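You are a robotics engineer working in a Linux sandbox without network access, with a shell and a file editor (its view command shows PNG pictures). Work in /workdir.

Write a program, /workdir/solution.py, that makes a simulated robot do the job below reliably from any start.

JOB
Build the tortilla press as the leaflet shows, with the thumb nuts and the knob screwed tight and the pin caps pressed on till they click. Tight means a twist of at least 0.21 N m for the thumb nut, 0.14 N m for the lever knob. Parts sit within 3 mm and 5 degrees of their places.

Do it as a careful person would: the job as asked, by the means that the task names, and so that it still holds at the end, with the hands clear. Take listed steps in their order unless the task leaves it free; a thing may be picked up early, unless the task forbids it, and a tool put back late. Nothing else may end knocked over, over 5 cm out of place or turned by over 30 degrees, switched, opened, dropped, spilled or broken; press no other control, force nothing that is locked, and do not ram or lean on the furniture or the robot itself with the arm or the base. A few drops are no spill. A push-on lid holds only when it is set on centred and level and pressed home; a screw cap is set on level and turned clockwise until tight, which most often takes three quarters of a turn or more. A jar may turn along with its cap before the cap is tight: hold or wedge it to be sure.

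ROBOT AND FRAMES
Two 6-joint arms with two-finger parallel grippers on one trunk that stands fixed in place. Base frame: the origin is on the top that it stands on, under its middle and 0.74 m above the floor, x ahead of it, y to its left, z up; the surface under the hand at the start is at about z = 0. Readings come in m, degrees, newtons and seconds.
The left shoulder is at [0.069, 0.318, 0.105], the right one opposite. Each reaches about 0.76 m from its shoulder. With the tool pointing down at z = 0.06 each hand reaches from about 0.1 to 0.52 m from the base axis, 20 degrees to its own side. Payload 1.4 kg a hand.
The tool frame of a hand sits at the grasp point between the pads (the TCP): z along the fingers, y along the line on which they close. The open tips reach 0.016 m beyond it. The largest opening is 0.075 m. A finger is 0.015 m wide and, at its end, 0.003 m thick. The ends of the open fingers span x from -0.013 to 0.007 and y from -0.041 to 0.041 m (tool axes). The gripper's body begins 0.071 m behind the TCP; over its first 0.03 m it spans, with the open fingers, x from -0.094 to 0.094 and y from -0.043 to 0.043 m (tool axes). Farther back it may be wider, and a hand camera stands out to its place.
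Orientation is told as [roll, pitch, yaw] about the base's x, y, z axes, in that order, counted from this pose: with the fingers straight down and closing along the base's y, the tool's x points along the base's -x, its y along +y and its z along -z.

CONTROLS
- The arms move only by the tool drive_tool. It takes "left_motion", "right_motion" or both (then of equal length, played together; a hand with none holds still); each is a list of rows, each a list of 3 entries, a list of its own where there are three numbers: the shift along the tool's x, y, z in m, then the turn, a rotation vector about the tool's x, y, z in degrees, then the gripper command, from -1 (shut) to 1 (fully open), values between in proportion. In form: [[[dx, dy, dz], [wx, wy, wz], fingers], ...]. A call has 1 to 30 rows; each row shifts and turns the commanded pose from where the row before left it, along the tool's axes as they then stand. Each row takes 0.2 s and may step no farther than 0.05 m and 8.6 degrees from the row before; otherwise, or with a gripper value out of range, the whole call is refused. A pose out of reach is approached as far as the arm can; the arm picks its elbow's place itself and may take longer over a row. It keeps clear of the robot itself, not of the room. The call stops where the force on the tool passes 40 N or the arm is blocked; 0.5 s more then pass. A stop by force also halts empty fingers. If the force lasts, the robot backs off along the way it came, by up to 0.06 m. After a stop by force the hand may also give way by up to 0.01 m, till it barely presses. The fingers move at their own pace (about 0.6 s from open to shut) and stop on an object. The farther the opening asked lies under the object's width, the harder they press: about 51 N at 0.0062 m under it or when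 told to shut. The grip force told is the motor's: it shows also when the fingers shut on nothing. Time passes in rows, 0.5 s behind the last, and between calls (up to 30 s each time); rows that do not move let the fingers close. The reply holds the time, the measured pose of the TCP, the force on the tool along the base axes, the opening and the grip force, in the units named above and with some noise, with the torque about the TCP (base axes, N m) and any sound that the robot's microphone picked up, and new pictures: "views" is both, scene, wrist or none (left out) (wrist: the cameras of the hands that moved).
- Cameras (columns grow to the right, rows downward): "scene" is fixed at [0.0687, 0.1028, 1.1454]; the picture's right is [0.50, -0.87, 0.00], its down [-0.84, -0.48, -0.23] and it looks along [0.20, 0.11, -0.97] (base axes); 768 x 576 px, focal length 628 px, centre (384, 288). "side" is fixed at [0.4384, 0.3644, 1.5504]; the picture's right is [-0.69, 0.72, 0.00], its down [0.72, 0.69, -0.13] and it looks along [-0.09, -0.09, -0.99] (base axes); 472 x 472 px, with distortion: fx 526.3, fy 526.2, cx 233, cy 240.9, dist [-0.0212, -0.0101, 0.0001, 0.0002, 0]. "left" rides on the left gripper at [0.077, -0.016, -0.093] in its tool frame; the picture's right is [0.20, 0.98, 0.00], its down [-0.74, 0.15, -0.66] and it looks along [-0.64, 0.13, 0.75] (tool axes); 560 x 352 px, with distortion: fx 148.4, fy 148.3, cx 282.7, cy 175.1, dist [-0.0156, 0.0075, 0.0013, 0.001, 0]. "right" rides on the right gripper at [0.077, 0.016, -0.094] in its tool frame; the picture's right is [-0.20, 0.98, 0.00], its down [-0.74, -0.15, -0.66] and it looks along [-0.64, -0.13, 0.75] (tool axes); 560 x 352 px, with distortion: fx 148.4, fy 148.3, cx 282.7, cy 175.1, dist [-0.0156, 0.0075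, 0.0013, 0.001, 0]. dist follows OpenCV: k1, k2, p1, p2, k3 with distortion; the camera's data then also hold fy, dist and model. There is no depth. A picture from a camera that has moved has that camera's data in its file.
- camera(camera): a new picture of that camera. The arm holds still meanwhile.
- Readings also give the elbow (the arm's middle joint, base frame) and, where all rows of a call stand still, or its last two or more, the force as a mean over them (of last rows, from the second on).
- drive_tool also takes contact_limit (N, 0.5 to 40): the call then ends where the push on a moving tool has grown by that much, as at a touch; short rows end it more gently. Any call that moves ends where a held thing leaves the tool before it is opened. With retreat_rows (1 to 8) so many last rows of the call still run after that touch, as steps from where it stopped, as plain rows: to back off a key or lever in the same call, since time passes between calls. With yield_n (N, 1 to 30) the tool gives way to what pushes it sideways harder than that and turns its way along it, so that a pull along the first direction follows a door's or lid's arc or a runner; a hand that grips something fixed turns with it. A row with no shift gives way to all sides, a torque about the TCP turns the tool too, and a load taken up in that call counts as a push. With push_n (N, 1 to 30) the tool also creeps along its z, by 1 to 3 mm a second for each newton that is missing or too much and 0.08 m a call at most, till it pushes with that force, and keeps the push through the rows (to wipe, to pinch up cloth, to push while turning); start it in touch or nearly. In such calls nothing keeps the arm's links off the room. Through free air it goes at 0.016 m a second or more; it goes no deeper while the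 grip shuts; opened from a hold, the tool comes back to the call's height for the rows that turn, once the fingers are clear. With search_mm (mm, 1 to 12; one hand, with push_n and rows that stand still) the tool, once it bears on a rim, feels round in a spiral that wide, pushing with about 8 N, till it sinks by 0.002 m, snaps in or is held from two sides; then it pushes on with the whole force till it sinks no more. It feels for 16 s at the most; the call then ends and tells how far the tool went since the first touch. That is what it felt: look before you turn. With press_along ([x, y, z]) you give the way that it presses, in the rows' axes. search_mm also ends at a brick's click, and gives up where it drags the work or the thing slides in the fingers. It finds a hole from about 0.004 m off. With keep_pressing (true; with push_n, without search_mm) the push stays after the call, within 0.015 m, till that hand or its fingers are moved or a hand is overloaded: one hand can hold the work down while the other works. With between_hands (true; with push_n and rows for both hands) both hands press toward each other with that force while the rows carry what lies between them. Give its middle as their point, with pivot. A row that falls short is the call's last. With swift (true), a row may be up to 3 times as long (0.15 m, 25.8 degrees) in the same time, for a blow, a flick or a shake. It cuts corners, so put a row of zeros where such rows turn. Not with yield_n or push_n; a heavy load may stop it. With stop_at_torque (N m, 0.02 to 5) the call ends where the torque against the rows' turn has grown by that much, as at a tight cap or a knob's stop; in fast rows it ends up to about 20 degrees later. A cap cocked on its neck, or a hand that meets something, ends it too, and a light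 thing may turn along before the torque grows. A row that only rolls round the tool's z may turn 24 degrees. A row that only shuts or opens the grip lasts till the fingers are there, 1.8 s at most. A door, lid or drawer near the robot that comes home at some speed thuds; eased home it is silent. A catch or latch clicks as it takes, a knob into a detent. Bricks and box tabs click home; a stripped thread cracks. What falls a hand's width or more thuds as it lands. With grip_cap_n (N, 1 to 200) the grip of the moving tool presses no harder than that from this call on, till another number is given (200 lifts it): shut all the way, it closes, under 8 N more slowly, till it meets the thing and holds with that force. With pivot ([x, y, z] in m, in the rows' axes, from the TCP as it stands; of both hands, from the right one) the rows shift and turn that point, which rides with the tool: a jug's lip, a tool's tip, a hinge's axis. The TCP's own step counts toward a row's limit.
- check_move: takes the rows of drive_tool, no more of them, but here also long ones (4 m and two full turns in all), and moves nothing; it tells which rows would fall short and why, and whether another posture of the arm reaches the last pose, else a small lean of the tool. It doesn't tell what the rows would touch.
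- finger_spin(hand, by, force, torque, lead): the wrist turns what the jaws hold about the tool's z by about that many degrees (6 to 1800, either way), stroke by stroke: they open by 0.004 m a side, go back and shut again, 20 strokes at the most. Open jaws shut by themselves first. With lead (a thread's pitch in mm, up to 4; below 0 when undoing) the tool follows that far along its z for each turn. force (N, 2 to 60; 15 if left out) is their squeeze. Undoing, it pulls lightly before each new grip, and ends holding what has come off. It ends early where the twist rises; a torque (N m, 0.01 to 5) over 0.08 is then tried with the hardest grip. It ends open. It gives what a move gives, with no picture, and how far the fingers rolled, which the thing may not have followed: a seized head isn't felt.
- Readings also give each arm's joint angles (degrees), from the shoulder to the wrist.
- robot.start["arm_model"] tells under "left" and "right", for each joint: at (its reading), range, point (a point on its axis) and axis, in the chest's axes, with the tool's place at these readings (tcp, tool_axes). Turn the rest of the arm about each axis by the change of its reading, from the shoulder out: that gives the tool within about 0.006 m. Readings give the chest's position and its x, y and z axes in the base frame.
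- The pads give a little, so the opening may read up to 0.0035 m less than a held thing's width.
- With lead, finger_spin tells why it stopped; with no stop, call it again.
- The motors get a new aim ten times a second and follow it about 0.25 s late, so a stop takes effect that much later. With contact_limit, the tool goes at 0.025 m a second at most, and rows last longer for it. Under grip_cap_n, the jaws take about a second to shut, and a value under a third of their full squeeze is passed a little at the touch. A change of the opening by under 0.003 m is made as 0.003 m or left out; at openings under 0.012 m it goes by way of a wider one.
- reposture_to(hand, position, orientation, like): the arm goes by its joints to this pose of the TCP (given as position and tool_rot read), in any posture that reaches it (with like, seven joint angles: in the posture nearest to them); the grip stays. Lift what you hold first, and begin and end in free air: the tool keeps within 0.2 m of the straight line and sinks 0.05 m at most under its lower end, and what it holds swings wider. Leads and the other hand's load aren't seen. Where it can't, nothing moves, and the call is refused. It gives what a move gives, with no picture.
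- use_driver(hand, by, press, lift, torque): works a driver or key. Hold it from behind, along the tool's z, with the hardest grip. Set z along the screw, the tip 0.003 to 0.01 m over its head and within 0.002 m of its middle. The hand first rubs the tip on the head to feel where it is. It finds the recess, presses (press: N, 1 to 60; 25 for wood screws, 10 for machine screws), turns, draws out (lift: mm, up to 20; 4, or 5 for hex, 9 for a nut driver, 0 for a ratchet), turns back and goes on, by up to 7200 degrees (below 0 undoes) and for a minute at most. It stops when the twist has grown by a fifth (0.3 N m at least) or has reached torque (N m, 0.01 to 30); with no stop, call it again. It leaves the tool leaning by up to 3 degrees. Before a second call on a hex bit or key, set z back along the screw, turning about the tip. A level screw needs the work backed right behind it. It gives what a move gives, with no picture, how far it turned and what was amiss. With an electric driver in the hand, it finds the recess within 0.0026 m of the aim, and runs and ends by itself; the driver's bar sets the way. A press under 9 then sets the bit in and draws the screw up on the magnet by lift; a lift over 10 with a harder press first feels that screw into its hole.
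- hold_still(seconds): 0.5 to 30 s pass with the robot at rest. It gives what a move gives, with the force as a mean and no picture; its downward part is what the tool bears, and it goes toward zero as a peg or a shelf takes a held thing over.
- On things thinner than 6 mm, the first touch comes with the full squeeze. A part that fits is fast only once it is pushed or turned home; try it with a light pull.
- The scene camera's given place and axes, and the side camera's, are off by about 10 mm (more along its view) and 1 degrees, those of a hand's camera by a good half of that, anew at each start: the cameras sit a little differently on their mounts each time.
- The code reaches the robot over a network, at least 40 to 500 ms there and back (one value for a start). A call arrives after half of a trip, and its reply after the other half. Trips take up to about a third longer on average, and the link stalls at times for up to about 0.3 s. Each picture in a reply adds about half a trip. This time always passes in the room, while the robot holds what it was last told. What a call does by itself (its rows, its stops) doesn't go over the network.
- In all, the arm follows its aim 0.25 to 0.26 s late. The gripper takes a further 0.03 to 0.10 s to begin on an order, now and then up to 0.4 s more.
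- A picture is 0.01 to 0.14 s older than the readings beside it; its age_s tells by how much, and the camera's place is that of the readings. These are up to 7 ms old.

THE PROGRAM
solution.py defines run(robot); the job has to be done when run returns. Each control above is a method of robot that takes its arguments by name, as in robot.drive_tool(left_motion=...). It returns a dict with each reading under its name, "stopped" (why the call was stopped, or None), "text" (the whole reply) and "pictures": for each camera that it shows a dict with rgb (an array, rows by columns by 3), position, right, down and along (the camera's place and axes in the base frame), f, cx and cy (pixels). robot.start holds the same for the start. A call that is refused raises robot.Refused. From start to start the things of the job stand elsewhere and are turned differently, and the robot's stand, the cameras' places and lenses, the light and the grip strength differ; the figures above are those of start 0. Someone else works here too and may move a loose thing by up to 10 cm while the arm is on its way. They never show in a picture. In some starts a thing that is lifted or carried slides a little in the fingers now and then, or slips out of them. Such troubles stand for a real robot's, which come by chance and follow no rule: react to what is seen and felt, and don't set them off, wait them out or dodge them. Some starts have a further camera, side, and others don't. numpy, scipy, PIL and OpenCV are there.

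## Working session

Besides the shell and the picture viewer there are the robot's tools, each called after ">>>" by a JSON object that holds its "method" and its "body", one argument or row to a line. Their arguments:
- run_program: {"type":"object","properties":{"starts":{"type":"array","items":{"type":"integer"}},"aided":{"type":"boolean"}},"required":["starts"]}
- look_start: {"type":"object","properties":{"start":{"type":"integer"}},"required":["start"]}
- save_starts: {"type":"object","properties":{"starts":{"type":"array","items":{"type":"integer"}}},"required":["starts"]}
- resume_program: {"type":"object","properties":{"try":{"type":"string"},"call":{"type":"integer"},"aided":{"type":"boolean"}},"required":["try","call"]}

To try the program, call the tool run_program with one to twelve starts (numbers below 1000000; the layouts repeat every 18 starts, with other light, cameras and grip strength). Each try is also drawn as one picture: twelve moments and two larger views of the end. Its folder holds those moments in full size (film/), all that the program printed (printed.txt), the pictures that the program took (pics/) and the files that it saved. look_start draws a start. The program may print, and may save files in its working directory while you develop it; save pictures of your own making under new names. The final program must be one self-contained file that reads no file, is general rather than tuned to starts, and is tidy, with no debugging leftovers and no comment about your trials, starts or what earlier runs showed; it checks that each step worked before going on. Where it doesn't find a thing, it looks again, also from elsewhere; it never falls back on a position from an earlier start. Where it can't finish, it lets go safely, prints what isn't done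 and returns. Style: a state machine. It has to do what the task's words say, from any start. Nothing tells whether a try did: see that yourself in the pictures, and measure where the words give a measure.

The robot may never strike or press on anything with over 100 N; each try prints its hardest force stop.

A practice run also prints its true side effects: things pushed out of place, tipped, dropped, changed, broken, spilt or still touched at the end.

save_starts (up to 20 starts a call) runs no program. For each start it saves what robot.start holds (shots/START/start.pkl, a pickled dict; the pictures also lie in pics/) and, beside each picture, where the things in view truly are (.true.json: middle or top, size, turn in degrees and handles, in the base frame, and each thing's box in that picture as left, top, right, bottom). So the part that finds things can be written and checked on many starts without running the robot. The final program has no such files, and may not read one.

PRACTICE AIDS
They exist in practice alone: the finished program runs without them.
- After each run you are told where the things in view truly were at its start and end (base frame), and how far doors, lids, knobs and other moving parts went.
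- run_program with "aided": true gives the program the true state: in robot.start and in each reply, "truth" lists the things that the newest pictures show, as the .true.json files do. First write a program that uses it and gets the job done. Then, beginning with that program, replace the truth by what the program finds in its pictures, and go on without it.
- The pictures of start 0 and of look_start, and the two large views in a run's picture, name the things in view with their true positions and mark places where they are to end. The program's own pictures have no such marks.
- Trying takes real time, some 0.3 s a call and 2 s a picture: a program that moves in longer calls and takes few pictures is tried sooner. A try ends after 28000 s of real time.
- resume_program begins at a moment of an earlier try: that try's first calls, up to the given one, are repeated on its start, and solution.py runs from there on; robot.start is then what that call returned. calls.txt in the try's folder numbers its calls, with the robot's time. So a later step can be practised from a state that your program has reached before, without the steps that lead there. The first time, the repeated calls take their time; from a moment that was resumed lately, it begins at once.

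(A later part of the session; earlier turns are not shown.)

```bash
cd /workdir; sed -n 1824,2078p runs/056_start126/log.txt | cut -c1-190
```

```text
[887 1990s] STATE fit lever pin
[888 1993s] drive_tool l n=11 p=[243.04 342.68 112.9 ] lag=[-0.7   0.78  1.09] dq=[ 0.35  0.94 -1.05  1.34  0.28  1.18] F=[1.6, 2.2, 1.2] M=[-0.1, 0.06, 0.03] w=21.0/51.2   
[889 1998s] drive_tool r n=17 p=[288.73 153.66 175.52] lag=[-4.58 -4.9  -0.69] dq=[ 0.42 -1.38  1.65 -0.   -0.25  0.06] F=[-0.4, -2.0, 0.4] M=[-0.08, 0.06, 0.06] w=74.9/0.1   
[889 1998s] WATCH right True [-191.96 -138.31  173.44] 1.1s
[890 1999s] picture right crept 0.2 
[890 1999s]    see base OK 0.49/1147 0.49/1143 0.49/1154 d [ 1.5 -0.4 -0.3 -0.1 -0.  -0.1] sd [0.3  0.32 0.27 0.11 0.1  0.15] 0.77s
[890 1999s]    see fork OK 0.59/240 d [ 0.   0.1 -0.   0.   0.  -0.1] sd [0.25 0.36 0.25 0.14 0.12 0.19] 0.05s
[890 1999s]    see pin OK 0.43/110 0.49/110 0.50/108 d [ 0.5 -0.2 -0.7  1.2  0.  -0.4] sd [0.22 0.91 0.5  1.27 0.71 0.54] 0.13s
[891 2001s] picture left crept 0.1 
[891 2001s]    see base OK 0.51/1278 0.51/1285 0.51/1290 d [-0.3  0.5  0.   0.  -0.  -0. ] sd [0.23 0.24 0.27 0.1  0.09 0.09] 0.89s
[891 2001s]    see fork OK 0.48/315 d [-0.1  0.1  0.1  0.   0.   0. ] sd [0.2  0.19 0.24 0.11 0.11 0.16] 0.05s
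[892 2005s] drive_tool l n=14 p=[245.17 342.97 112.36] lag=[ 0.68 -0.3   1.04] dq=[-0.18 -0.07 -0.44  0.43  0.36 -0.21] F=[0.9, -0.6, -0.2] M=[0.03, -0.01, 0.02] w=21.0/50.6   
[893 2009s] drive_tool l n=14 p=[244.66 342.31 111.13] lag=[ 0.08 -0.61 -0.26] dq=[-0.18  0.04 -0.33  0.44  0.23 -0.13] F=[0.4, 0.8, -0.8] M=[-0.01, 0.01, 0.01] w=21.0/51.2   
[894 2009s] picture right crept 0.0 
[894 2009s]    see base OK 0.48/1141 0.48/1144 0.48/1153 d [ 0.3 -0.1 -0.  -0.  -0.  -0. ] sd [0.23 0.25 0.21 0.09 0.08 0.1 ] 0.73s
[894 2009s]    see fork OK 0.59/238 d [ 0. -0. -0.  0.  0. -0.] sd [0.2  0.27 0.2  0.12 0.1  0.14] 0.03s
[894 2009s]    see pin OK 0.45/107 0.47/107 0.48/106 d [ 0.2 -0.1 -0.2  0.7  0.  -0.1] sd [0.2  0.8  0.44 1.1  0.69 0.46] 0.11s
[895 2011s] picture left crept 0.1 
[895 2011s]    see base OK 0.50/1281 0.50/1283 0.50/1284 d [-0.1  0.1 -0.1  0.   0.  -0. ] sd [0.2  0.23 0.23 0.09 0.08 0.07] 0.86s
[895 2011s]    see fork OK 0.49/294 d [-0.  0.  0.  0.  0.  0.] sd [0.18 0.17 0.21 0.09 0.1  0.14] 0.06s
[896 2016s] drive_tool l n=14 p=[244.3  342.48 110.39] lag=[-0.49 -0.01 -0.95] dq=[-0.08 -0.02 -0.17  0.37  0.3   0.11] F=[-0.6, 0.1, -0.9] M=[0.0, 0.04, -0.01] w=21.0/50.5   
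[897 2019s] drive_tool l n=14 p=[243.82 342.8  112.46] lag=[-1.    0.27  1.05] dq=[ 0.39  0.05 -0.46  0.98  0.03  0.87] F=[-0.6, 0.5, 1.2] M=[-0.06, 0.04, -0.03] w=21.0/51.3   
[898 2022s] drive_tool l n=14 p=[244.19 343.5  110.83] lag=[-0.39  0.3  -0.44] dq=[ 0.44 -0.21 -0.25  0.77  0.19  0.61] F=[2.5, 0.5, -0.4] M=[0.08, 0.03, 0.05] w=21.0/50.8   
[899 2023s] picture right crept 0.0 
[899 2023s]    see base OK 0.47/1155 0.47/1152 0.47/1150 d [-0.1  0.  -0.  -0.   0.  -0. ] sd [0.19 0.21 0.18 0.09 0.07 0.09] 0.57s
[899 2023s]    see fork OK 0.59/236 d [-0.1  0.   0.   0.   0.  -0. ] sd [0.18 0.23 0.17 0.11 0.09 0.12] 0.03s
[899 2023s]    see pin OK 0.45/110 0.47/111 0.50/108 d [ 0.1  0.  -0.1  0.6  0.  -0. ] sd [0.2  0.8  0.43 0.97 0.68 0.42] 0.08s
[900 2025s] picture left crept 0.0 
[900 2025s]    see base OK 0.49/1290 0.50/1288 0.49/1293 d [-0.1  0.6 -0.3  0.   0.   0.1] sd [0.2  0.23 0.23 0.09 0.08 0.08] 0.62s
[900 2025s]    see fork OK 0.47/285 d [-0.1  0.   0.  -0.   0.   0. ] sd [0.18 0.17 0.21 0.09 0.1  0.13] 0.03s
[901 2029s] drive_tool l n=14 p=[245.   342.37 110.9 ] lag=[ 0.32 -0.5  -0.36] dq=[ 0.14 -0.16 -0.23  0.7   0.4  -0.01] F=[-0.1, -0.4, -1.6] M=[0.0, 0.02, 0.01] w=21.0/51.1   
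[902 2030s] picture right crept 0.0 
[902 2030s]    see base OK 0.47/1157 0.47/1157 0.47/1160 d [-0. -0. -0. -0.  0. -0.] sd [0.17 0.19 0.17 0.08 0.07 0.08] 0.50s
[902 2030s]    see fork OK 0.58/235 d [-0.1  0.   0.   0.   0.  -0. ] sd [0.17 0.21 0.16 0.1  0.09 0.11] 0.03s
[902 2030s]    see pin OK 0.44/110 0.48/107 0.50/106 d [-0.2  0.3  0.1  0.4  0.   0.1] sd [0.19 0.74 0.4  0.87 0.67 0.38] 0.07s
[903 2031s] picture left crept 0.0 
[903 2031s]    see base OK 0.49/1344 0.50/1352 0.49/1355 d [-0.1 -0.4  0.1  0.  -0.  -0.1] sd [0.19 0.22 0.21 0.08 0.07 0.07] 0.54s
[903 2031s]    see fork OK 0.47/310 d [-0. -0.  0.  0.  0.  0.] sd [0.17 0.16 0.2  0.09 0.09 0.12] 0.03s
[904 2035s] drive_tool l n=14 p=[245.38 342.99 110.11] lag=[ 0.63  0.26 -1.21] dq=[-0.06  0.2  -0.16  0.27  0.37  0.37] F=[0.5, -0.5, -0.1] M=[0.01, 0.01, 0.02] w=21.0/50.5   
[905 2039s] drive_tool l n=14 p=[244.8  341.67 112.33] lag=[-0.17 -0.45  1.  ] dq=[ 0.17  0.05 -0.24  0.66  0.1   0.34] F=[0.4, 0.0, -0.3] M=[-0.01, 0.02, -0.03] w=21.0/51.2   
[906 2042s] drive_tool l n=14 p=[245.52 343.23 111.2 ] lag=[ 0.84  0.46 -0.1 ] dq=[-0.2   0.48 -0.45  0.43  0.35  0.13] F=[0.5, 0.2, -0.3] M=[0.0, 0.0, -0.01] w=21.0/50.8   
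[906 2042s] WORK 59.5 [ 0.36 59.46 -0.54 -0.16  0.24 -0.06]
[907 2045s] drive_tool l n=10 p=[245.16 334.21 111.54] lag=[0.48 3.08 0.4 ] dq=[ 0.21  0.23 -0.47 -0.11  0.39  0.65] F=[0.3, 3.4, 0.7] M=[0.08, -0.07, -0.03] w=21.0/51.3   
[907 2045s] WORK 50.6 [ 0.39 50.61 -0.31  0.8  -0.44 -0.73]
[908 2047s] drive_tool l n=10 p=[244.77 328.49 111.41] lag=[0.06 6.35 0.36] dq=[ 0.92  0.05 -0.53 -0.28  0.66  1.04] F=[1.8, 0.3, -0.2] M=[0.09, -0.01, 0.12] w=21.0/51.4   
[908 2047s] WORK 45.1 [ 0.04 45.05 -0.34  1.7  -0.54 -0.88]
[909 2050s] drive_tool l n=10 p=[244.64 316.38 110.09] lag=[ 1.83  5.91 -1.86] dq=[-0.1   0.17 -0.22 -1.22  1.42 -0.28] F=[1.2, -0.6, -0.8] M=[0.08, -0.01, 0.05] w=21.0/51.1   
[909 2050s] WORK 32.6 [-0.77 32.64 -0.91  0.07  0.08  0.2 ]
[910 2053s] drive_tool l n=10 p=[244.08 306.67 111.1 ] lag=[ 0.22  4.65 -0.31] dq=[ 0.51  0.21 -0.51  0.07  0.92  0.65] F=[1.4, 1.0, -1.1] M=[0.07, 0.02, 0.05] w=21.0/51.1   
[910 2053s] WORK 23.1 [-0.44 23.05  0.01  0.74 -0.08 -0.25]
[911 2055s] drive_tool l n=10 p=[245.14 296.86 110.04] lag=[ 0.75  2.31 -1.16] dq=[ 0.2   0.53 -0.15 -0.06  0.39  0.38] F=[3.7, -2.5, -3.0] M=[0.11, 0.03, 0.1] w=21.0/51.1   
[911 2055s] WORK 13.2 [-0.33 13.2  -1.49  0.46 -0.17 -0.13]
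[912 2058s] drive_tool l n=10 p=[244.59 287.89 110.15] lag=[ 0.3   3.25 -1.03] dq=[ 0.43  0.41 -0.3   0.29  0.67  0.58] F=[1.6, -0.2, -2.6] M=[0.05, 0.02, 0.15] w=21.0/50.5   
[912 2058s] WORK 4.3 [-0.61  4.28 -1.15  0.82 -0.02 -0.17]
[913 2061s] drive_tool l n=10 p=[244.7  285.69 110.25] lag=[ 0.41  4.15 -0.99] dq=[ 0.75  0.66 -0.39  0.31  0.52  1.08] F=[-0.3, 0.9, -0.2] M=[-0.01, 0.03, 0.05] w=21.0/51.2   
[913 2061s] WORK 2.1 [-0.47  2.09 -1.18  0.85 -0.1  -0.32]
[913 2061s] SHORT 1.7
[914 2062s] drive_tool l n=4 p=[245.04 286.46 109.77] lag=[ 0.3  1.3 -0.6] dq=[-0.    0.38 -0.4   0.23  0.09  0.22] F=[0.4, 0.1, -0.3] M=[0.01, -0.01, -0.01] w=29.0/0.1   
[915 2064s] drive_tool l n=6 p=[221.03 294.64 132.17] lag=[ 0.32  1.7  -1.78] dq=[-0.02  0.36 -0.16 -0.12  0.09  0.21] F=[2.9, -1.0, -2.1] M=[0.05, 0.02, 0.03] w=29.0/0.1   
[916 2065s] picture right crept 0.0 
[916 2065s]    see base OK 0.46/1205 0.46/1202 0.46/1200 d [-0.1  0.  -0.   0.   0.  -0. ] sd [0.22 0.25 0.18 0.08 0.07 0.11] 0.45s
[916 2065s]    see pin OK 0.52/61 d [ 0.5  0.   0.3 -0.8  0.   0.5] sd [0.47 0.97 0.48 0.51 0.82 0.52] 0.02s
[917 2066s] picture left crept 0.1 
[917 2066s]    see base OK 0.45/1320 0.46/1333 0.46/1330 d [-1.  -0.1 -1.1 -0.1  0.2  0.1] sd [0.27 0.24 0.3  0.1  0.1  0.1 ] 0.50s
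[917 2066s]    see pin OK 0.59/57 d [ 0.1  0.4 -0.2  0.2  0.  -0.2] sd [0.38 0.45 0.43 0.48 0.82 0.47] 0.02s
[917 2066s] SITS check_seat True 3.3 [ 1.13  2.46 -1.04  0.25 -0.14  0.72]
[917 2066s] STATE tick_off lever pin
[918 2068s] hold_still {'seconds': 0.5}  
[918 2068s] CHECKPOINT tick_off done=12
[918 2068s] STATE choose lever cap
[919 2068s]    see base OK 0.53/552 d [-0.  -0.2 -0.   0.   0.  -0. ] sd [0.27 0.24 0.33 0.07 0.08 0.09] 0.10s
[919 2068s]    see rest OK 0.47/82 d [-0. -0.  0. -0. -0.  0.] sd [0.2  0.17 0.34 0.08 0.09 0.16] 0.02s
[919 2068s]    see knob OK 0.80/32 d [-0.  0. -0.  0. -0. -0.] sd [0.14 0.16 0.57 0.08 0.09 0.24] 0.02s
[919 2068s]    see cap OK 0.42/22 0.40/22 0.39/22 d [ 0. -0.  0.  0.  0.  0.] sd [0.2  0.16 0.34 0.08 0.09 0.69] 0.11s
[919 2068s]    see leaflet OK 0.80/486 d [ 0.  0. -0.  0. -0.  0.] sd [4.06 4.08 4.03 1.01 1.   1.01] 0.07s
[919 2068s] SCAN found [] missing [] 0.6s
[919 2068s] MOVE right 4.48  [458.2  112.2   11.13] way [ 0.05 -0.59  0.81] grip [   0.   -8.    8. -107.  107.   35.] 0.8s
[919 2068s] STATE fetch lever cap
[920 2072s] drive_tool l n=14 p=[128.79 617.29 219.05] lag=[ 1.19 -1.42  2.64] dq=[-0.24 -0.39 -0.11  0.19 -0.33 -0.17] F=[0.5, -2.6, -2.6] M=[0.01, -0.01, 0.03] w=29.0/0.0   
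[921 2077s] drive_tool r n=17 p=[458.67  83.66  48.24] lag=[-1.05 -1.64  0.76] dq=[ 0.06 -0.62  0.52  0.04 -0.24  0.06] F=[-9.3, -4.7, -1.2] M=[0.04, -0.08, -0.02] w=36.0/0.1   
[922 2078s] picture right crept 0.6 
[922 2078s]    see base OK 0.51/930 d [ 0.8 -0.1 -0.3 -0.  -0.1 -0.1] sd [0.35 0.42 0.22 0.11 0.1  0.12] 0.09s
[922 2078s]    see cap OK 0.56/62 0.57/63 0.58/62 d [ 0.2  0.1  0.1 -0.  -0.   0.1] sd [0.26 0.43 0.25 0.12 0.11 0.68] 0.11s
[922 2078s]    see leaflet OK 0.54/147 d [ 0.   0.1  0.   0.  -0.  -0. ] sd [4.07 4.11 4.04 1.01 1.01 1.02] 0.05s
[923 2081s] drive_tool r n=14 p=[460.63  86.38  38.96] lag=[ 0.04 -0.89 -3.27] dq=[-0.05  0.4  -0.51  0.29  0.13 -0.06] F=[2.7, 1.4, 0.3] M=[-0.02, 0.02, 0.01] w=36.0/0.0   
[924 2085s] drive_tool r n=14 p=[460.79  85.47  42.02] lag=[ 0.24 -1.89 -0.27] dq=[-0.16  0.23 -0.34  0.48  0.   -0.22] F=[-6.3, -4.9, -1.9] M=[0.0, -0.03, 0.0] w=36.0/0.1   
[925 2086s] picture right crept 0.7 
[925 2086s]    see cap OK 0.57/64 0.59/63 0.60/62 d [ 0.   0.2  0.3  0.  -0.   0.1] sd [0.26 0.47 0.27 0.13 0.12 0.66] 0.11s
[926 2087s] drive_tool r n=4 p=[459.13 100.93  28.15] lag=[-0.56 -0.81  5.99] dq=[-0.25  0.03 -1.25  1.48  0.35 -0.19] F=[-1.3, -1.8, 0.1] M=[0.0, 0.07, 0.03] w=36.0/0.0   
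[927 2090s] drive_tool r n=14 p=[458.35 103.46  19.92] lag=[-0.53 -0.61  0.22] dq=[-0.12 -0.51  1.07 -0.31 -0.05 -0.24] F=[1.7, 0.1, -0.1] M=[-0.01, 0.01, 0.03] w=36.0/0.1   
[928 2092s] drive_tool r n=2 p=[458.7  103.61  19.52] lag=[ 0.29 -0.03 -0.36] dq=[-0.13 -0.42  0.99 -0.35 -0.08 -0.31] F=[1.7, -0.5, -0.1] M=[-0.01, 0.0, 0.0] w=21.3/50.4 {'grip_cap_n': 200}
[929 2094s] drive_tool r n=6 p=[458.93  86.83  45.61] lag=[-0.02  2.21 -2.19] dq=[ 0.14  0.41 -0.15  0.02 -0.4   0.24] F=[-2.1, -1.1, -1.1] M=[0.06, -0.01, -0.04] w=21.3/50.9   
[930 2094s] picture right crept 0.3 
[930 2094s]    see cap OK 0.34/58 0.34/58 0.35/58 d [-0.  -0.1 -0.1 -0.2  0.  -0. ] sd [0.28 0.64 0.35 1.39 0.69 0.71] 0.10s
[930 2094s] STATE fit lever cap
[931 2098s] drive_tool l n=13 p=[238.25 296.98 145.92] lag=[-2.    1.33 -0.2 ] dq=[ 0.39  0.   -0.37  0.76  0.15  0.45] F=[-0.3, 2.4, 2.1] M=[0.0, 0.04, -0.06] w=35.0/0.0   
[932 2099s] picture left crept 0.2 
[932 2099s]    see base OK 0.46/1318 0.46/1322 0.47/1319 d [ 0.6 -0.5  0.3  0.  -0.1 -0.1] sd [0.23 0.2  0.25 0.09 0.09 0.08] 0.62s
[932 2099s]    see pin OK 0.41/63 d [ 0.1  0.7 -0.   0.  -1.1  0.1] sd [0.28 0.49 0.5  0.65 4.32 0.43] 0.02s
[933 2103s] drive_tool l n=14 p=[242.44 294.72 138.89] lag=[ 0.44  0.79 -0.57] dq=[-0.13  0.17 -0.31  0.16  0.11 -0.18] F=[-1.1, -0.4, -0.9] M=[-0.04, 0.01, 0.0] w=35.0/0.0   
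[934 2104s] picture left crept 0.0 
[934 2104s]    see pin OK 0.44/65 d [ 0.1  0.4 -0.   0.  -0.5  0.2] sd [0.25 0.38 0.52 0.64 3.65 0.35] 0.02s
[935 2105s] drive_tool l n=4 p=[247.69 288.89 118.41] lag=[-0.56  1.27  2.19] dq=[ 0.41  0.26 -0.85  0.83 -0.09  0.53] F=[-0.6, 1.7, 2.1] M=[-0.05, 0.08, -0.04] w=35.0/0.0   
[936 2109s] drive_tool l n=14 p=[247.76 286.54 113.72] lag=[-1.12 -0.44  0.39] dq=[-0.1  -0.13 -0.27  0.46  0.08 -0.08] F=[-0.1, -0.9, 0.3] M=[0.01, 0.04, 0.0] w=35.0/0.1   
[937 2112s] drive_tool l n=14 p=[248.57 286.65 113.27] lag=[-0.32 -0.34 -0.01] dq=[-0.14 -0.41 -0.08  0.33  0.08 -0.34] F=[-0.9, -0.4, -0.6] M=[0.01, 0.02, 0.0] w=35.0/0.0   
[938 2113s] drive_tool l n=2 p=[248.56 286.64 113.28] lag=[-0.06  0.03 -0.  ] dq=[-0.11 -0.4  -0.09  0.34  0.08 -0.3 ] F=[-0.2, -0.1, 0.1] M=[0.0, -0.01, 0.0] w=22.4/51.2 {'grip_cap_n': 200}
[939 2116s] drive_tool l n=10 p=[247.43 284.58 113.32] lag=[ 4.8  13.12 -3.74] dq=[ 0.39 -0.03 -0.62 -1.39  3.41 -0.29] F=[-0.8, 5.2, 0.1] M=[0.06, -0.06, -0.07] w=22.4/51.6   
[940 2125s] drive_tool r n=27 p=[243.32 194.66 111.48] lag=[-0.55  0.66  4.95] dq=[-0.11 -1.    0.81  0.15  0.36 -0.21] F=[-0.8, -0.8, 1.4] M=[-0.09, 0.05, -0.01] w=21.3/50.9   
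[941 2126s] picture left crept 0.0 
[941 2126s]    see base OK 0.44/1306 0.44/1311 0.44/1315 d [-1.1 -1.6  0.2 -0.1 -0.  -0.1] sd [0.24 0.19 0.22 0.09 0.09 0.09] 1.14s
[941 2126s]    see fork OK 0.43/119 d [ 0.   0.1  0.  -0.   0.  -0. ] sd [0.23 0.21 0.28 0.11 0.1  0.12] 0.05s
[941 2126s]    see pin OK 0.32/45 d [ 0.1 -0.5 -0.2 -0.1 -0.1  0.1] sd [0.3  0.35 0.46 0.64 3.54 0.32] 0.04s
[941 2126s]    see cap NO 0.20/111 0.20/111 0.29/136 d [ 0.3 -1.6  0.2  0.1 -0.   0. ] sd [0.64 1.   0.72 1.4  0.71 0.73] 0.18s
[942 2128s] picture right crept 0.0 
[942 2128s]    see base OK 0.43/1379 0.42/1392 0.42/1392 d [ 0.5  1.1  0.2  0.  -0.1  0.1] sd [0.25 0.37 0.21 0.12 0.09 0.11] 0.89s
[942 2128s]    see fork OK 0.63/145 d [ 0.1  0.1 -0.1  0.  -0.  -0.1] sd [0.2  0.34 0.24 0.13 0.11 0.13] 0.07s
[942 2128s]    see pin NO - d [0. 0. 0. 0. 0. 0.] sd [0.31 0.45 0.45 0.64 3.54 0.33] 0.03s
[942 2128s]    see cap OK 0.42/62 0.42/62 0.41/66 d [-0.  -0.1  0.   0.1  0.   0. ] sd [0.24 0.6  0.26 1.13 0.68 0.69] 0.13s
[943 2132s] drive_tool r n=14 p=[240.55 197.07 107.38] lag=[-1.06  2.99  1.09] dq=[-0.   -0.08  0.25 -0.06  0.17 -0.26] F=[-0.7, 1.8, -0.9] M=[-0.02, -0.01, -0.03] w=21.3/51.1   
[944 2136s] drive_tool r n=14 p=[240.45 195.21 107.79] lag=[-1.16  1.09  1.49] dq=[ 0.14 -0.11  0.01  0.12 -0.08  0.01] F=[1.1, -0.1, -0.1] M=[-0.02, 0.02, 0.0] w=21.3/51.2   
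[945 2139s] drive_tool r n=14 p=[240.15 194.31 105.64] lag=[-0.16 -0.31 -0.71] dq=[ 0.12 -0.1   0.2   0.04 -0.03 -0.06] F=[0.3, 0.3, 0.0] M=[0.0, 0.03, -0.02] w=21.3/50.9   
[946 2140s] picture left crept 0.0 
[946 2140s]    see base OK 0.44/1344 0.44/1340 0.45/1342 d [-0.1 -0.   0.  -0.   0.   0. ] sd [0.18 0.15 0.18 0.08 0.07 0.06] 1.00s
[946 2140s]    see fork OK 0.42/122 d [ 0.  0. -0. -0. -0.  0.] sd [0.18 0.18 0.24 0.09 0.09 0.11] 0.04s
[946 2140s]    see pin OK 0.33/44 d [ 0.1 -0.2 -0.1  0.   0.1  0.1] sd [0.26 0.3  0.43 0.63 3.43 0.3 ] 0.03s
[946 2140s]    see cap NO 0.20/103 0.20/101 0.30/134 d [ 0.1 -0.4 -0.4 -0.2  0.1  0.1] sd [0.49 0.79 0.91 1.14 0.69 0.7 ] 0.14s
[947 2142s] picture right crept 0.0 
[947 2142s]    see base OK 0.44/1420 0.43/1411 0.43/1418 d [ 1.  -0.   0.4  0.  -0.1 -0. ] sd [0.24 0.33 0.19 0.11 0.08 0.1 ] 0.87s
[947 2142s]    see fork OK 0.60/136 d [ 0.1  0.1  0.   0.  -0.  -0. ] sd [0.19 0.31 0.22 0.13 0.1  0.12] 0.03s
[947 2142s]    see pin NO - d [0. 0. 0. 0. 0. 0.] sd [0.3  0.39 0.43 0.64 3.43 0.31] 0.01s
[947 2142s]    see cap OK 0.39/63 0.39/60 0.38/62 d [ 0.  -0.1  0.1  0.2  0.  -0. ] sd [0.22 0.59 0.23 0.97 0.67 0.68] 0.07s
[948 2146s] drive_tool r n=14 p=[241.67 193.84 105.99] lag=[ 0.65 -0.68 -0.36] dq=[ 0.06 -0.06  0.38 -0.35 -0.11 -0.26] F=[0.2, 1.1, -0.7] M=[-0.02, 0.02, 0.01] w=21.3/51.1   
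[949 2147s] picture left crept 0.0 
[949 2147s]    see base OK 0.43/1342 0.43/1342 0.43/1345 d [-0.1 -0.1 -0.   0.   0.  -0. ] sd [0.17 0.17 0.18 0.07 0.07 0.06] 0.99s
[949 2147s]    see fork OK 0.43/120 d [ 0.  0. -0. -0. -0.  0.] sd [0.18 0.18 0.23 0.09 0.09 0.11] 0.05s
[949 2147s]    see pin OK 0.35/44 d [ 0.  -0.1 -0.1  0.   0.2  0. ] sd [0.25 0.28 0.41 0.63 3.32 0.29] 0.04s
[949 2147s]    see cap NO 0.17/108 0.16/112 0.31/134 d [ 0.4 -0.6 -1.  -0.3 -0.  -0. ] sd [0.38 0.69 0.6  0.98 0.68 0.69] 0.14s
[950 2149s] picture right crept 0.0 
[950 2149s]    see base OK 0.42/1399 0.43/1411 0.43/1412 d [-0.9  0.6 -0.1  0.  -0.   0.1] sd [0.23 0.31 0.17 0.11 0.07 0.09] 0.86s
[950 2149s]    see fork OK 0.60/138 d [-0.1  0.  -0.   0.  -0.  -0. ] sd [0.18 0.28 0.2  0.12 0.09 0.11] 0.03s
[950 2149s]    see pin NO - d [0. 0. 0. 0. 0. 0.] sd [0.28 0.35 0.41 0.63 3.32 0.3 ] 0.01s
[950 2149s]    see cap OK 0.39/62 0.37/58 0.38/63 d [-0.  -0.1  0.   0.1  0.   0. ] sd [0.21 0.57 0.21 0.88 0.66 0.66] 0.08s
[951 2154s] drive_tool r n=14 p=[241.78 194.32 108.31] lag=[-1.77  0.7   1.96] dq=[ 0.27 -0.31  0.27 -0.11 -0.1  -0.01] F=[0.9, -0.3, 0.9] M=[0.08, 0.03, -0.01] w=21.3/50.9   
[952 2157s] drive_tool r n=14 p=[242.   193.44 105.42] lag=[ 0.03 -0.81 -0.94] dq=[ 0.24 -0.23  0.37 -0.02 -0.25 -0.01] F=[0.5, 0.6, -0.2] M=[0.05, 0.0, -0.03] w=21.3/50.9   
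[953 2161s] drive_tool r n=14 p=[241.84 194.15 105.14] lag=[ 0.13 -0.2  -1.24] dq=[ 0.21 -0.17  0.46 -0.1  -0.11 -0.02] F=[0.2, 2.0, 0.0] M=[-0.03, -0.02, 0.02] w=21.3/50.6   
[954 2162s] picture left crept 0.1 
[954 2162s]    see base OK 0.44/1344 0.44/1338 0.44/1339 d [-0.  0. -0.  0.  0.  0.] sd [0.15 0.14 0.16 0.07 0.06 0.06] 0.89s
[954 2162s]    see fork OK 0.43/122 d [ 0. -0. -0. -0. -0.  0.] sd [0.16 0.16 0.21 0.09 0.08 0.1 ] 0.03s
[954 2162s]    see pin OK 0.38/44 d [ 0.  -0.1 -0.   0.   0.2  0. ] sd [0.24 0.26 0.39 0.63 3.22 0.28] 0.02s
[954 2162s]    see cap NO 0.17/100 0.16/109 0.31/131 d [ 0.2 -0.1 -0.6 -0.1  0.  -0. ] sd [0.41 0.72 0.83 0.89 0.67 0.67] 0.09s
[955 2163s] picture right crept 0.0 
[955 2163s]    see base OK 0.42/1422 0.43/1423 0.43/1423 d [-0.2  0.1 -0.   0.  -0.   0. ] sd [0.23 0.31 0.18 0.1  0.08 0.09] 0.64s
[955 2163s]    see fork OK 0.60/136 d [-0.  0. -0.  0. -0. -0.] sd [0.18 0.29 0.2  0.12 0.09 0.11] 0.03s
[955 2163s]    see pin NO - d [0. 0. 0. 0. 0. 0.] sd [0.28 0.34 0.41 0.63 3.23 0.29] 0.01s
[955 2163s]    see cap OK 0.35/58 0.36/62 0.36/62 d [ 0.  -0.1  0.   0.  -0.  -0. ] sd [0.2  0.56 0.2  0.81 0.66 0.65] 0.07s
[956 2168s] drive_tool r n=14 p=[242.65 194.86 108.61] lag=[0.82 0.55 2.31] dq=[ 0.16 -0.22  0.05  0.11 -0.32  0.08] F=[-0.6, 0.7, -0.7] M=[0.05, -0.02, 0.02] w=21.3/51.5   
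[957 2171s] drive_tool r n=14 p=[242.42 193.64 106.98] lag=[-0.18 -0.35  0.61] dq=[ 0.2  -0.28  0.43 -0.6  -0.33 -0.14] F=[-0.4, 0.1, 0.9] M=[-0.01, 0.03, -0.03] w=21.3/50.8   
[958 2174s] drive_tool r n=14 p=[242.41 194.05 104.48] lag=[ 0.72 -0.36 -1.89] dq=[ 0.06 -0.18  0.58 -0.55 -0.03 -0.27] F=[-0.6, -3.4, 0.8] M=[0.06, -0.04, -0.05] w=21.3/50.9   
[958 2174s] WORK 18.2 [ -1.64 -18.19  -1.17   0.09  -0.02   0.37]
[959 2177s] drive_tool r n=10 p=[243.67 204.82 108.42] lag=[ 0.27 -0.75  2.03] dq=[ 0.05 -0.58  0.49  0.03 -0.11  0.  ] F=[-1.6, -3.1, -0.7] M=[-0.05, 0.01, -0.02] w=21.3/51.2   
[959 2177s] WORK 7.5 [ 2.51 -7.46 -1.31 -0.27  0.12 -0.13]
[960 2180s] drive_tool r n=10 p=[242.51 212.86 107.21] lag=[ 0.38 -1.37  0.87] dq=[ 0.09 -0.38  0.39  0.23 -0.46 -0.11] F=[0.2, -1.6, -0.4] M=[0.05, -0.02, 0.0] w=21.3/50.7   
[960 2180s] WORK -0.5 [ 0.98  0.54 -0.47 -0.49 -0.03  0.21]
[960 2180s] SHORT -0.6
[961 2182s] drive_tool l n=6 p=[247.34 284.44 113.71] lag=[ 7.47 18.82 -5.58] dq=[ 0.95  0.01 -0.64 -2.52  4.35  0.36] F=[1.1, 4.0, 0.8] M=[0.08, 0.01, 0.02] w=22.4/50.7 r n=6 p=[240.98 214.
[962 2183s] drive_tool l n=6 p=[246.46 283.24 113.3 ] lag=[ 14.81  35.1  -13.5 ] dq=[ 1.63  0.15 -0.92 -5.53  8.7   0.29] F=[1.1, 7.9, 0.7] M=[0.2, 0.06, 0.04] w=22.4/50.8 r n=6 p=[240.57 21
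[962 2183s] PLAN from [ 85.4  36.4  10.3 -26.1 -47.2 -68.2] now [ 85.4  36.4  10.3 -26.2 -46.9 -68.4]
[962 2183s]   row 1 [ 86.   36.7   8.8 -28.2 -41.2 -68. ] [238. 241. 117.]
[962 2183s]   row 2 [ 86.2  36.7   8.6 -28.7 -40.  -68. ] [234. 246. 119.]
[962 2183s]   row 3 [ 86.4  36.7   8.4 -29.3 -38.7 -68. ] [231. 251. 121.]
[962 2183s]   row 4 [ 86.6  36.7   8.2 -29.8 -37.4 -68.1] [227. 256. 123.]
[962 2183s]   row 5 [ 86.6  36.7   8.2 -29.8 -37.4 -68.1] [227. 256. 123.]
[962 2183s]   row 6 [ 86.6  36.7   8.2 -29.8 -37.4 -68.1] [227. 256. 123.]
[962 2183s] PLAN from [ 27.8 -29.   43.2  65.8 -21.4 -60.6] now [ 27.8 -28.9  43.3  66.1 -21.7 -60.7]
[962 2183s]   row 1 [ 26.7 -29.1  43.9  69.1 -26.9 -61. ] [238. 267. 125.]
[962 2183s]   row 2 [ 26.5 -29.1  44.   70.  -28.1 -61. ] [236. 262. 127.]
[962 2183s]   row 3 [ 26.3 -29.1  44.1  70.8 -29.2 -61. ] [234. 258. 129.]
[962 2183s]   row 4 [ 26.1 -29.1  44.2  71.6 -30.4 -61. ] [232. 254. 131.]
[962 2183s]   row 5 [ 26.1 -29.1  44.2  71.6 -30.4 -61. ] [232. 254. 131.]
[962 2183s]   row 6 [ 26.1 -29.1  44.2  71.6 -30.4 -61. ] [232. 254. 131.]
[963 2186s] drive_tool l n=10 p=[246.76 283.73 113.19] lag=[-1.5 -1.3 -0.6] dq=[-0.1   0.21 -0.24  0.97 -0.18 -0.02] F=[-1.6, 9.2, 0.3] M=[0.09, 0.06, 0.02] w=22.4/51.0 r n=10 p=[240.57 215.
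[964 2188s] drive_tool l n=4 p=[242.71 279.25 113.78] lag=[-4.1 -4.5  0.3] dq=[-0.27 -0.12 -0.11  1.9  -0.52 -1.03] F=[-0.7, 8.0, -0.2] M=[0.11, 0.11, 0.16] w=30.4/0.0   
[965 2189s] drive_tool l n=5 p=[239.73 273.88 144.42] lag=[-13.17 -28.33   4.98] dq=[-0.52  0.98  1.44  5.64 -7.05  1.87] F=[-0.6, -1.5, -1.1] M=[0.06, 0.03, 0.0] w=30.4/0.0   
[966 2191s] drive_tool r n=4 p=[238.68 220.35 107.09] lag=[-1.4  2.4 -0.5] dq=[ 0.16 -0.16  0.02  0.3   0.49 -0.32] F=[0.7, -8.8, -0.2] M=[-0.14, -0.05, -0.1] w=29.4/0.1   
[967 2193s] drive_tool r n=6 p=[210.   219.65 121.47] lag=[-15.36  31.46   9.51] dq=[ 0.52  0.22 -1.1  -4.16  7.95 -0.96] F=[1.0, 2.4, -0.6] M=[-0.07, -0.05, -0.03] w=29.4/0.0   
[968 2193s] picture left crept 0.0 
[968 2193s]    see base OK 0.45/1064 0.45/1061 0.45/1067 d [ 0.   0.5 -0.1 -0.   0.  -0.1] sd [0.28 0.21 0.27 0.1  0.09 0.1 ] 0.47s
[968 2193s]    see cap NO 0.17/41 d [ 0.9 -0.1  0.3  0.   0.  -0.1] sd [1.31 1.2  0.92 0.84 0.84 0.98] 0.02s
[969 2195s] picture right crept 0.1 
[969 2195s]    see base OK 0.47/1125 0.48/1115 0.47/1106 d [-0.5  0.9  0.2  0.1 -0.   0.2] sd [0.24 0.39 0.21 0.12 0.1  0.13] 0.41s
[969 2195s]    see cap NO 0.08/63 d [-0.1  0.1 -0.2  0.  -0.   0. ] sd [1.08 1.08 0.83 0.83 0.83 0.97] 0.02s
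[969 2195s] SITS check_seat True 3.1 [-2.61  1.37  0.46 -0.35  0.53  1.03]
[970 2196s] hold_still {'seconds': 0.5}  
[970 2196s] CHECKPOINT fit done=12
[970 2196s] STATE press lever cap
[971 2197s] reposture_to r n=0 p=[210.13 219.51 120.06] lag=[-15.57  30.07   8.94] dq=[ 0.47  0.31 -1.09 -4.01  8.01 -1.1 ] F=[0.1, -0.8, 0.0] M=[0.01, -0.02, -0.04] w=29.4/0.1   
[972 2204s] drive_tool r n=30 p=[ 286.86 -342.05  322.48] lag=[ 1.94 -0.72 -1.92] dq=[ 0.03  0.23  0.35 -0.39 -0.12 -0.2 ] F=[-0.1, 0.8, 0.8] M=[-0.11, -0.08, -0.01] w=29.4/0.1   
[973 2205s] reposture_to l n=0 p=[240.6  274.36 144.63] lag=[-13.06 -28.99   6.52] dq=[-0.55  0.93  1.42  5.39 -7.15  1.82] F=[0.9, -0.4, -0.1] M=[0.03, -0.01, -0.03] w=30.4/0.1   
[974 2207s] drive_tool l n=4 p=[228.66 306.13 138.54] lag=[-2.08  0.21  1.38] dq=[ 0.45  0.38 -0.48  1.16  0.22  0.95] F=[0.6, 0.4, 2.1] M=[-0.05, 0.07, 0.0] w=35.7/0.0   
[975 2208s] picture left crept 0.8 
[975 2208s]    see base OK 0.46/1002 0.46/1000 0.47/1007 d [ 0.5  0.3  0.2  0.  -0.1 -0. ] sd [0.29 0.24 0.31 0.1  0.1  0.1 ] 0.47s
[975 2208s]    see pin OK 0.34/55 d [-0.5  6.1 -0.3 -0.2  2.9  0.2] sd [0.38 0.41 0.54 0.8  5.53 0.57] 0.03s
[976 2211s] drive_tool l n=14 p=[233.41 310.05 131.4 ] lag=[-0.49  0.32 -0.27] dq=[ 0.14  0.06 -0.    0.08  0.07  0.27] F=[-0.3, -0.1, -0.1] M=[-0.01, 0.03, 0.01] w=35.7/0.0   
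[977 2212s] picture left crept 0.1 
[977 2212s]    see pin OK 0.37/60 d [-0.4  0.1 -0.1 -0.   1.   0.1] sd [0.38 0.32 0.55 0.79 5.29 0.56] 0.02s
[978 2214s] drive_tool l n=4 p=[245.51 298.59 113.29] lag=[0.38 1.89 0.09] dq=[ 0.58  0.46 -0.21  0.1  -0.08  0.73] F=[-0.9, 1.9, 2.3] M=[-0.06, 0.01, -0.04] w=35.7/0.1   
[979 2217s] drive_tool l n=14 p=[246.97 295.36 111.59] lag=[0.53 0.11 0.67] dq=[ 0.09  0.04 -0.11  0.05 -0.06  0.21] F=[-0.3, 0.4, 0.0] M=[0.03, 0.01, 0.0] w=35.7/0.0   
[980 2218s] drive_tool l n=2 p=[247.06 295.27 111.68] lag=[ 0.21 -0.08  0.24] dq=[ 0.04  0.02 -0.12  0.04 -0.06  0.15] F=[0.6, -0.3, 0.4] M=[0.03, -0.01, -0.04] w=22.4/51.1 {'grip_cap_n': 20
[981 2221s] drive_tool l n=10 p=[245.12 288.81 111.61] lag=[ 3.47  6.91 -5.03] dq=[ 0.11  0.04 -0.08 -2.25  1.45 -0.29] F=[3.5, 1.6, -1.1] M=[0.11, -0.03, 0.06] w=22.4/51.5   
[982 2226s] drive_tool r n=23 p=[253.76 176.92 108.05] lag=[ 2.42 -0.58  3.44] dq=[-0.22 -0.44 -0.05  0.2  -0.2   0.04] F=[1.3, 2.1, -1.2] M=[0.03, 0.02, -0.06] w=36.4/0.1   
[983 2227s] picture right crept 0.2 
[983 2227s]    see base OK 0.34/1538 0.35/1540 0.35/1536 d [-0.5 -0.1  0.5  0.  -0.1  0. ] sd [0.29 0.38 0.22 0.11 0.09 0.12] 0.56s
[983 2227s]    see cap NO 0.03/56 d [-0.1  6.  -0.3  0.   0.4  0. ] sd [0.61 3.14 0.56 0.82 5.07 0.86] 0.02s
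[984 2231s] drive_tool r n=14 p=[250.23 184.82 102.91] lag=[ 0.47 -0.32 -1.6 ] dq=[-0.14  0.29 -0.11 -0.07  0.35  0.  ] F=[0.7, 0.6, -0.4] M=[0.02, 0.01, -0.01] w=36.4/0.1   
[985 2232s] picture right crept 0.1 
[985 2232s]    see cap NO 0.02/56 d [-0.4  4.  -0.2 -0.  -0.4  0. ] sd [0.81 3.15 0.61 0.82 5.07 0.87] 0.03s
[986 2234s] drive_tool r n=4 p=[249.9  210.14 109.69] lag=[ 0.7  -0.19  5.15] dq=[-0.17 -0.39 -0.09  0.08  0.19 -0.  ] F=[-0.2, -0.9, 0.8] M=[0.03, -0.02, 0.05] w=36.4/0.1   
[987 2237s] drive_tool r n=14 p=[249.44 213.52 105.89] lag=[0.11 0.2  1.4 ] dq=[-0.12  0.13 -0.15 -0.04  0.27  0.19] F=[-0.8, -0.4, -1.0] M=[0.01, 0.06, 0.01] w=36.4/0.1   
[988 2240s] drive_tool r n=14 p=[249.3  213.22 102.79] lag=[-0.09 -0.1  -1.7 ] dq=[-0.12  0.29 -0.14  0.09  0.29  0.1 ] F=[0.3, 0.1, -0.1] M=[-0.01, -0.03, 0.03] w=36.4/0.0   
[989 2244s] drive_tool r n=14 p=[249.79 212.94 103.43] lag=[ 0.41 -0.4  -1.1 ] dq=[-0.06  0.14  0.1   0.21 -0.15 -0.22] F=[-0.4, 0.3, -1.0] M=[0.02, -0.02, -0.02] w=36.4/0.0   
[990 2245s] drive_tool r n=2 p=[249.46 213.02 103.72] lag=[-0.22  0.02  0.08] dq=[-0.06  0.2   0.07 -0.   -0.   -0.23] F=[0.3, 0.0, 0.2] M=[0.0, -0.01, -0.02] w=6.6/51.5 {'grip_cap_n': 200} 
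[990 2245s] TROUBLE the fingers closed to 0.0066 m on the cap
[990 2245s] STATE recover lever cap
[991 2247s] drive_tool l n=4 p=[246.33 288.27 111.79] lag=[1.2 0.4 0. ] dq=[ 0.01  0.08 -0.08 -0.31 -0.13 -0.21] F=[0.1, 0.0, 1.1] M=[-0.03, -0.03, 0.01] w=30.4/0.0   
[992 2249s] drive_tool l n=6 p=[232.61 304.01 138.01] lag=[ 0.28 -1.71 -0.29] dq=[-0.31 -0.23  0.19 -0.17 -0.17 -0.19] F=[-0.3, -1.1, -1.1] M=[0.0, -0.05, 0.03] w=30.4/0.1   
[993 2250s] drive_tool r n=4 p=[249.39 212.98 103.72] lag=[ 0.1 -0.   0. ] dq=[-0.09  0.17  0.03  0.19 -0.05 -0.16] F=[0.6, 0.2, 0.1] M=[-0.02, 0.02, -0.01] w=14.3/0.0   
[994 2252s] drive_tool r n=6 p=[247.86 180.14 100.86] lag=[ 0.36  1.5  -2.85] dq=[-0.03  0.85 -0.39  0.1   0.05 -0.13] F=[-2.2, -0.4, -1.8] M=[0.08, -0.05, -0.06] w=14.3/0.1   
[995 2255s] drive_tool l n=14 p=[129.04 617.42 216.54] lag=[ 1.39 -1.32 -0.06] dq=[ 0.1  -0.11  0.1   0.12 -0.54 -0.06] F=[0.2, -3.3, -3.6] M=[-0.04, -0.05, 0.03] w=30.4/0.0   
[996 2261s] drive_tool r n=24 p=[ 288.68 -340.51  325.07] lag=[4.04 0.78 0.78] dq=[ 0.19  0.74 -0.32 -0.23 -0.04  0.26] F=[-2.2, -0.8, -3.9] M=[0.04, -0.09, 0.05] w=14.3/0.0   
[996 2261s] STATE press lever cap
[997 2265s] drive_tool l n=15 p=[241.11 291.98 147.06] lag=[ 0.38  1.38 -0.26] dq=[ 0.45  0.15 -0.09 -0.02  0.01  0.24] F=[0.8, 0.5, 2.0] M=[0.03, 0.09, 0.0] w=35.3/0.0   
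[998 2266s] picture left crept 0.2 
[998 2266s]    see base OK 0.43/1813 0.43/1815 0.43/1811 d [ 0.8 -0.7  0.3 -0.  -0.  -0.1] sd [0.22 0.24 0.26 0.1  0.1  0.08] 1.05s
[998 2266s]    see pin OK 0.49/28 d [-0.5 -6.3 -0.2 -0.1  0.5  0.2] sd [0.35 0.66 0.6  0.93 5.71 0.72] 0.07s
[999 2270s] drive_tool l n=15 p=[243.02 282.47 140.39] lag=[ 0.5  -0.9  -0.03] dq=[-0.17  0.12 -0.1   0.   -0.07 -0.17] F=[-0.1, 0.8, -0.6] M=[-0.01, -0.01, 0.01] w=35.3/0.1   
[1000 2271s] picture left crept 0.0 
[1000 2271s]    see pin OK 0.59/28 d [-0.3 -0.1 -0.   0.   0.   0.1] sd [0.34 0.59 0.62 0.93 4.49 0.72] 0.06s
[1001 2273s] drive_tool l n=4 p=[247.03 283.05 117.93] lag=[-0.58  0.63  1.89] dq=[ 0.35  0.01 -0.44  0.48 -0.35  0.12] F=[-0.2, -1.0, -2.5] M=[0.02, -0.04, 0.04] w=35.3/0.1   
[1002 2276s] drive_tool l n=14 p=[248.49 284.08 113.51] lag=[0.11 0.19 0.44] dq=[-0.12  0.02 -0.14  0.09  0.   -0.45] F=[1.9, -1.3, 0.7] M=[0.07, 0.02, -0.02] w=35.3/0.0   
[1003 2278s] drive_tool l n=2 p=[248.29 283.85 113.42] lag=[-0.18 -0.16 -0.01] dq=[-0.11  0.03 -0.13  0.07 -0.07 -0.16] F=[0.1, 0.0, -0.1] M=[0.03, -0.03, 0.02] w=22.0/51.0 {'grip_cap_n': 20
[1004 2280s] drive_tool l n=10 p=[247.77 281.75 113.61] lag=[ 3.09 13.44 -2.17] dq=[ 0.42  0.03 -0.29 -0.87  3.85  0.15] F=[1.9, 2.6, 1.6] M=[0.11, -0.03, 0.07] w=22.0/50.4   
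[1005 2286s] drive_tool r n=26 p=[252.38 178.63 110.95] lag=[1.36 0.96 6.42] dq=[-0.09 -0.6  -0.25  0.65 -0.26 -0.33] F=[1.1, 0.5, 1.2] M=[-0.11, 0.02, 0.0] w=35.3/0.1   
[1006 2287s] picture right crept 0.4 
[1006 2287s]    see base OK 0.39/1062 0.39/1061 0.38/1063 d [-0.6  0.3  0.1  0.  -0.   0. ] sd [0.3  0.47 0.31 0.13 0.11 0.15] 0.75s
[1006 2287s]    see cap NO 0.09/63 d [-0.2  3.   0.9 -0.1  2.8 -0. ] sd [0.7  4.35 0.66 0.96 7.12 1.  ] 0.03s
[1007 2291s] drive_tool r n=14 p=[249.78 185.71 107.31] lag=[0.8  0.13 2.83] dq=[-0.16 -0.15 -0.13  0.48  0.07 -0.04] F=[-0.5, -0.3, 0.7] M=[-0.03, 0.03, -0.03] w=35.3/0.0   
[1008 2295s] drive_tool r n=14 p=[248.7  185.27 104.42] lag=[-0.3  -0.27 -0.07] dq=[-0.15 -0.   -0.01  0.06  0.07 -0.05] F=[0.3, 0.1, 0.2] M=[-0.02, 0.01, 0.0] w=35.3/0.1   
[1009 2296s] picture right crept 0.0 
[1009 2296s]    see cap NO 0.12/64 d [-0.3  2.4  1.  -0.2  1.4 -0. ] sd [1.01 4.36 0.72 0.96 7.12 1.01] 0.12s
[1010 2297s] drive_tool r n=4 p=[248.7  209.15 105.98] lag=[-0.25 -1.37  1.49] dq=[-0.26 -0.03  0.25 -0.8   0.32 -0.02] F=[-0.8, -3.5, 1.6] M=[0.04, -0.04, 0.04] w=35.3/0.1   
[1011 2301s] drive_tool r n=14 p=[249.66 213.32 104.1 ] lag=[ 0.58 -0.24 -0.38] dq=[-0.21  0.01 -0.03  0.17  0.08 -0.04] F=[-0.4, -1.7, 0.0] M=[0.03, -0.01, 0.01] w=35.3/0.0   
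[1012 2302s] drive_tool r n=2 p=[249.45 213.41 104.5 ] lag=[-0.08  0.05  0.32] dq=[-0.19  0.02 -0.02  0.04  0.06  0.03] F=[-0.9, -0.1, 0.8] M=[-0.02, -0.02, -0.01] w=6.6/50.6 {'grip_cap_n': 
[1012 2302s] TROUBLE the fingers closed to 0.0066 m on the cap
[1012 2302s] STATE recover lever cap
[1013 2304s] drive_tool l n=5 p=[247.61 282.09 113.17] lag=[-0.   0.9 -0.6] dq=[-0.01  0.25 -0.17  0.07  0.16 -0.12] F=[-0.5, -0.5, -1.0] M=[0.02, -0.02, 0.02] w=30.1/0.1   
```

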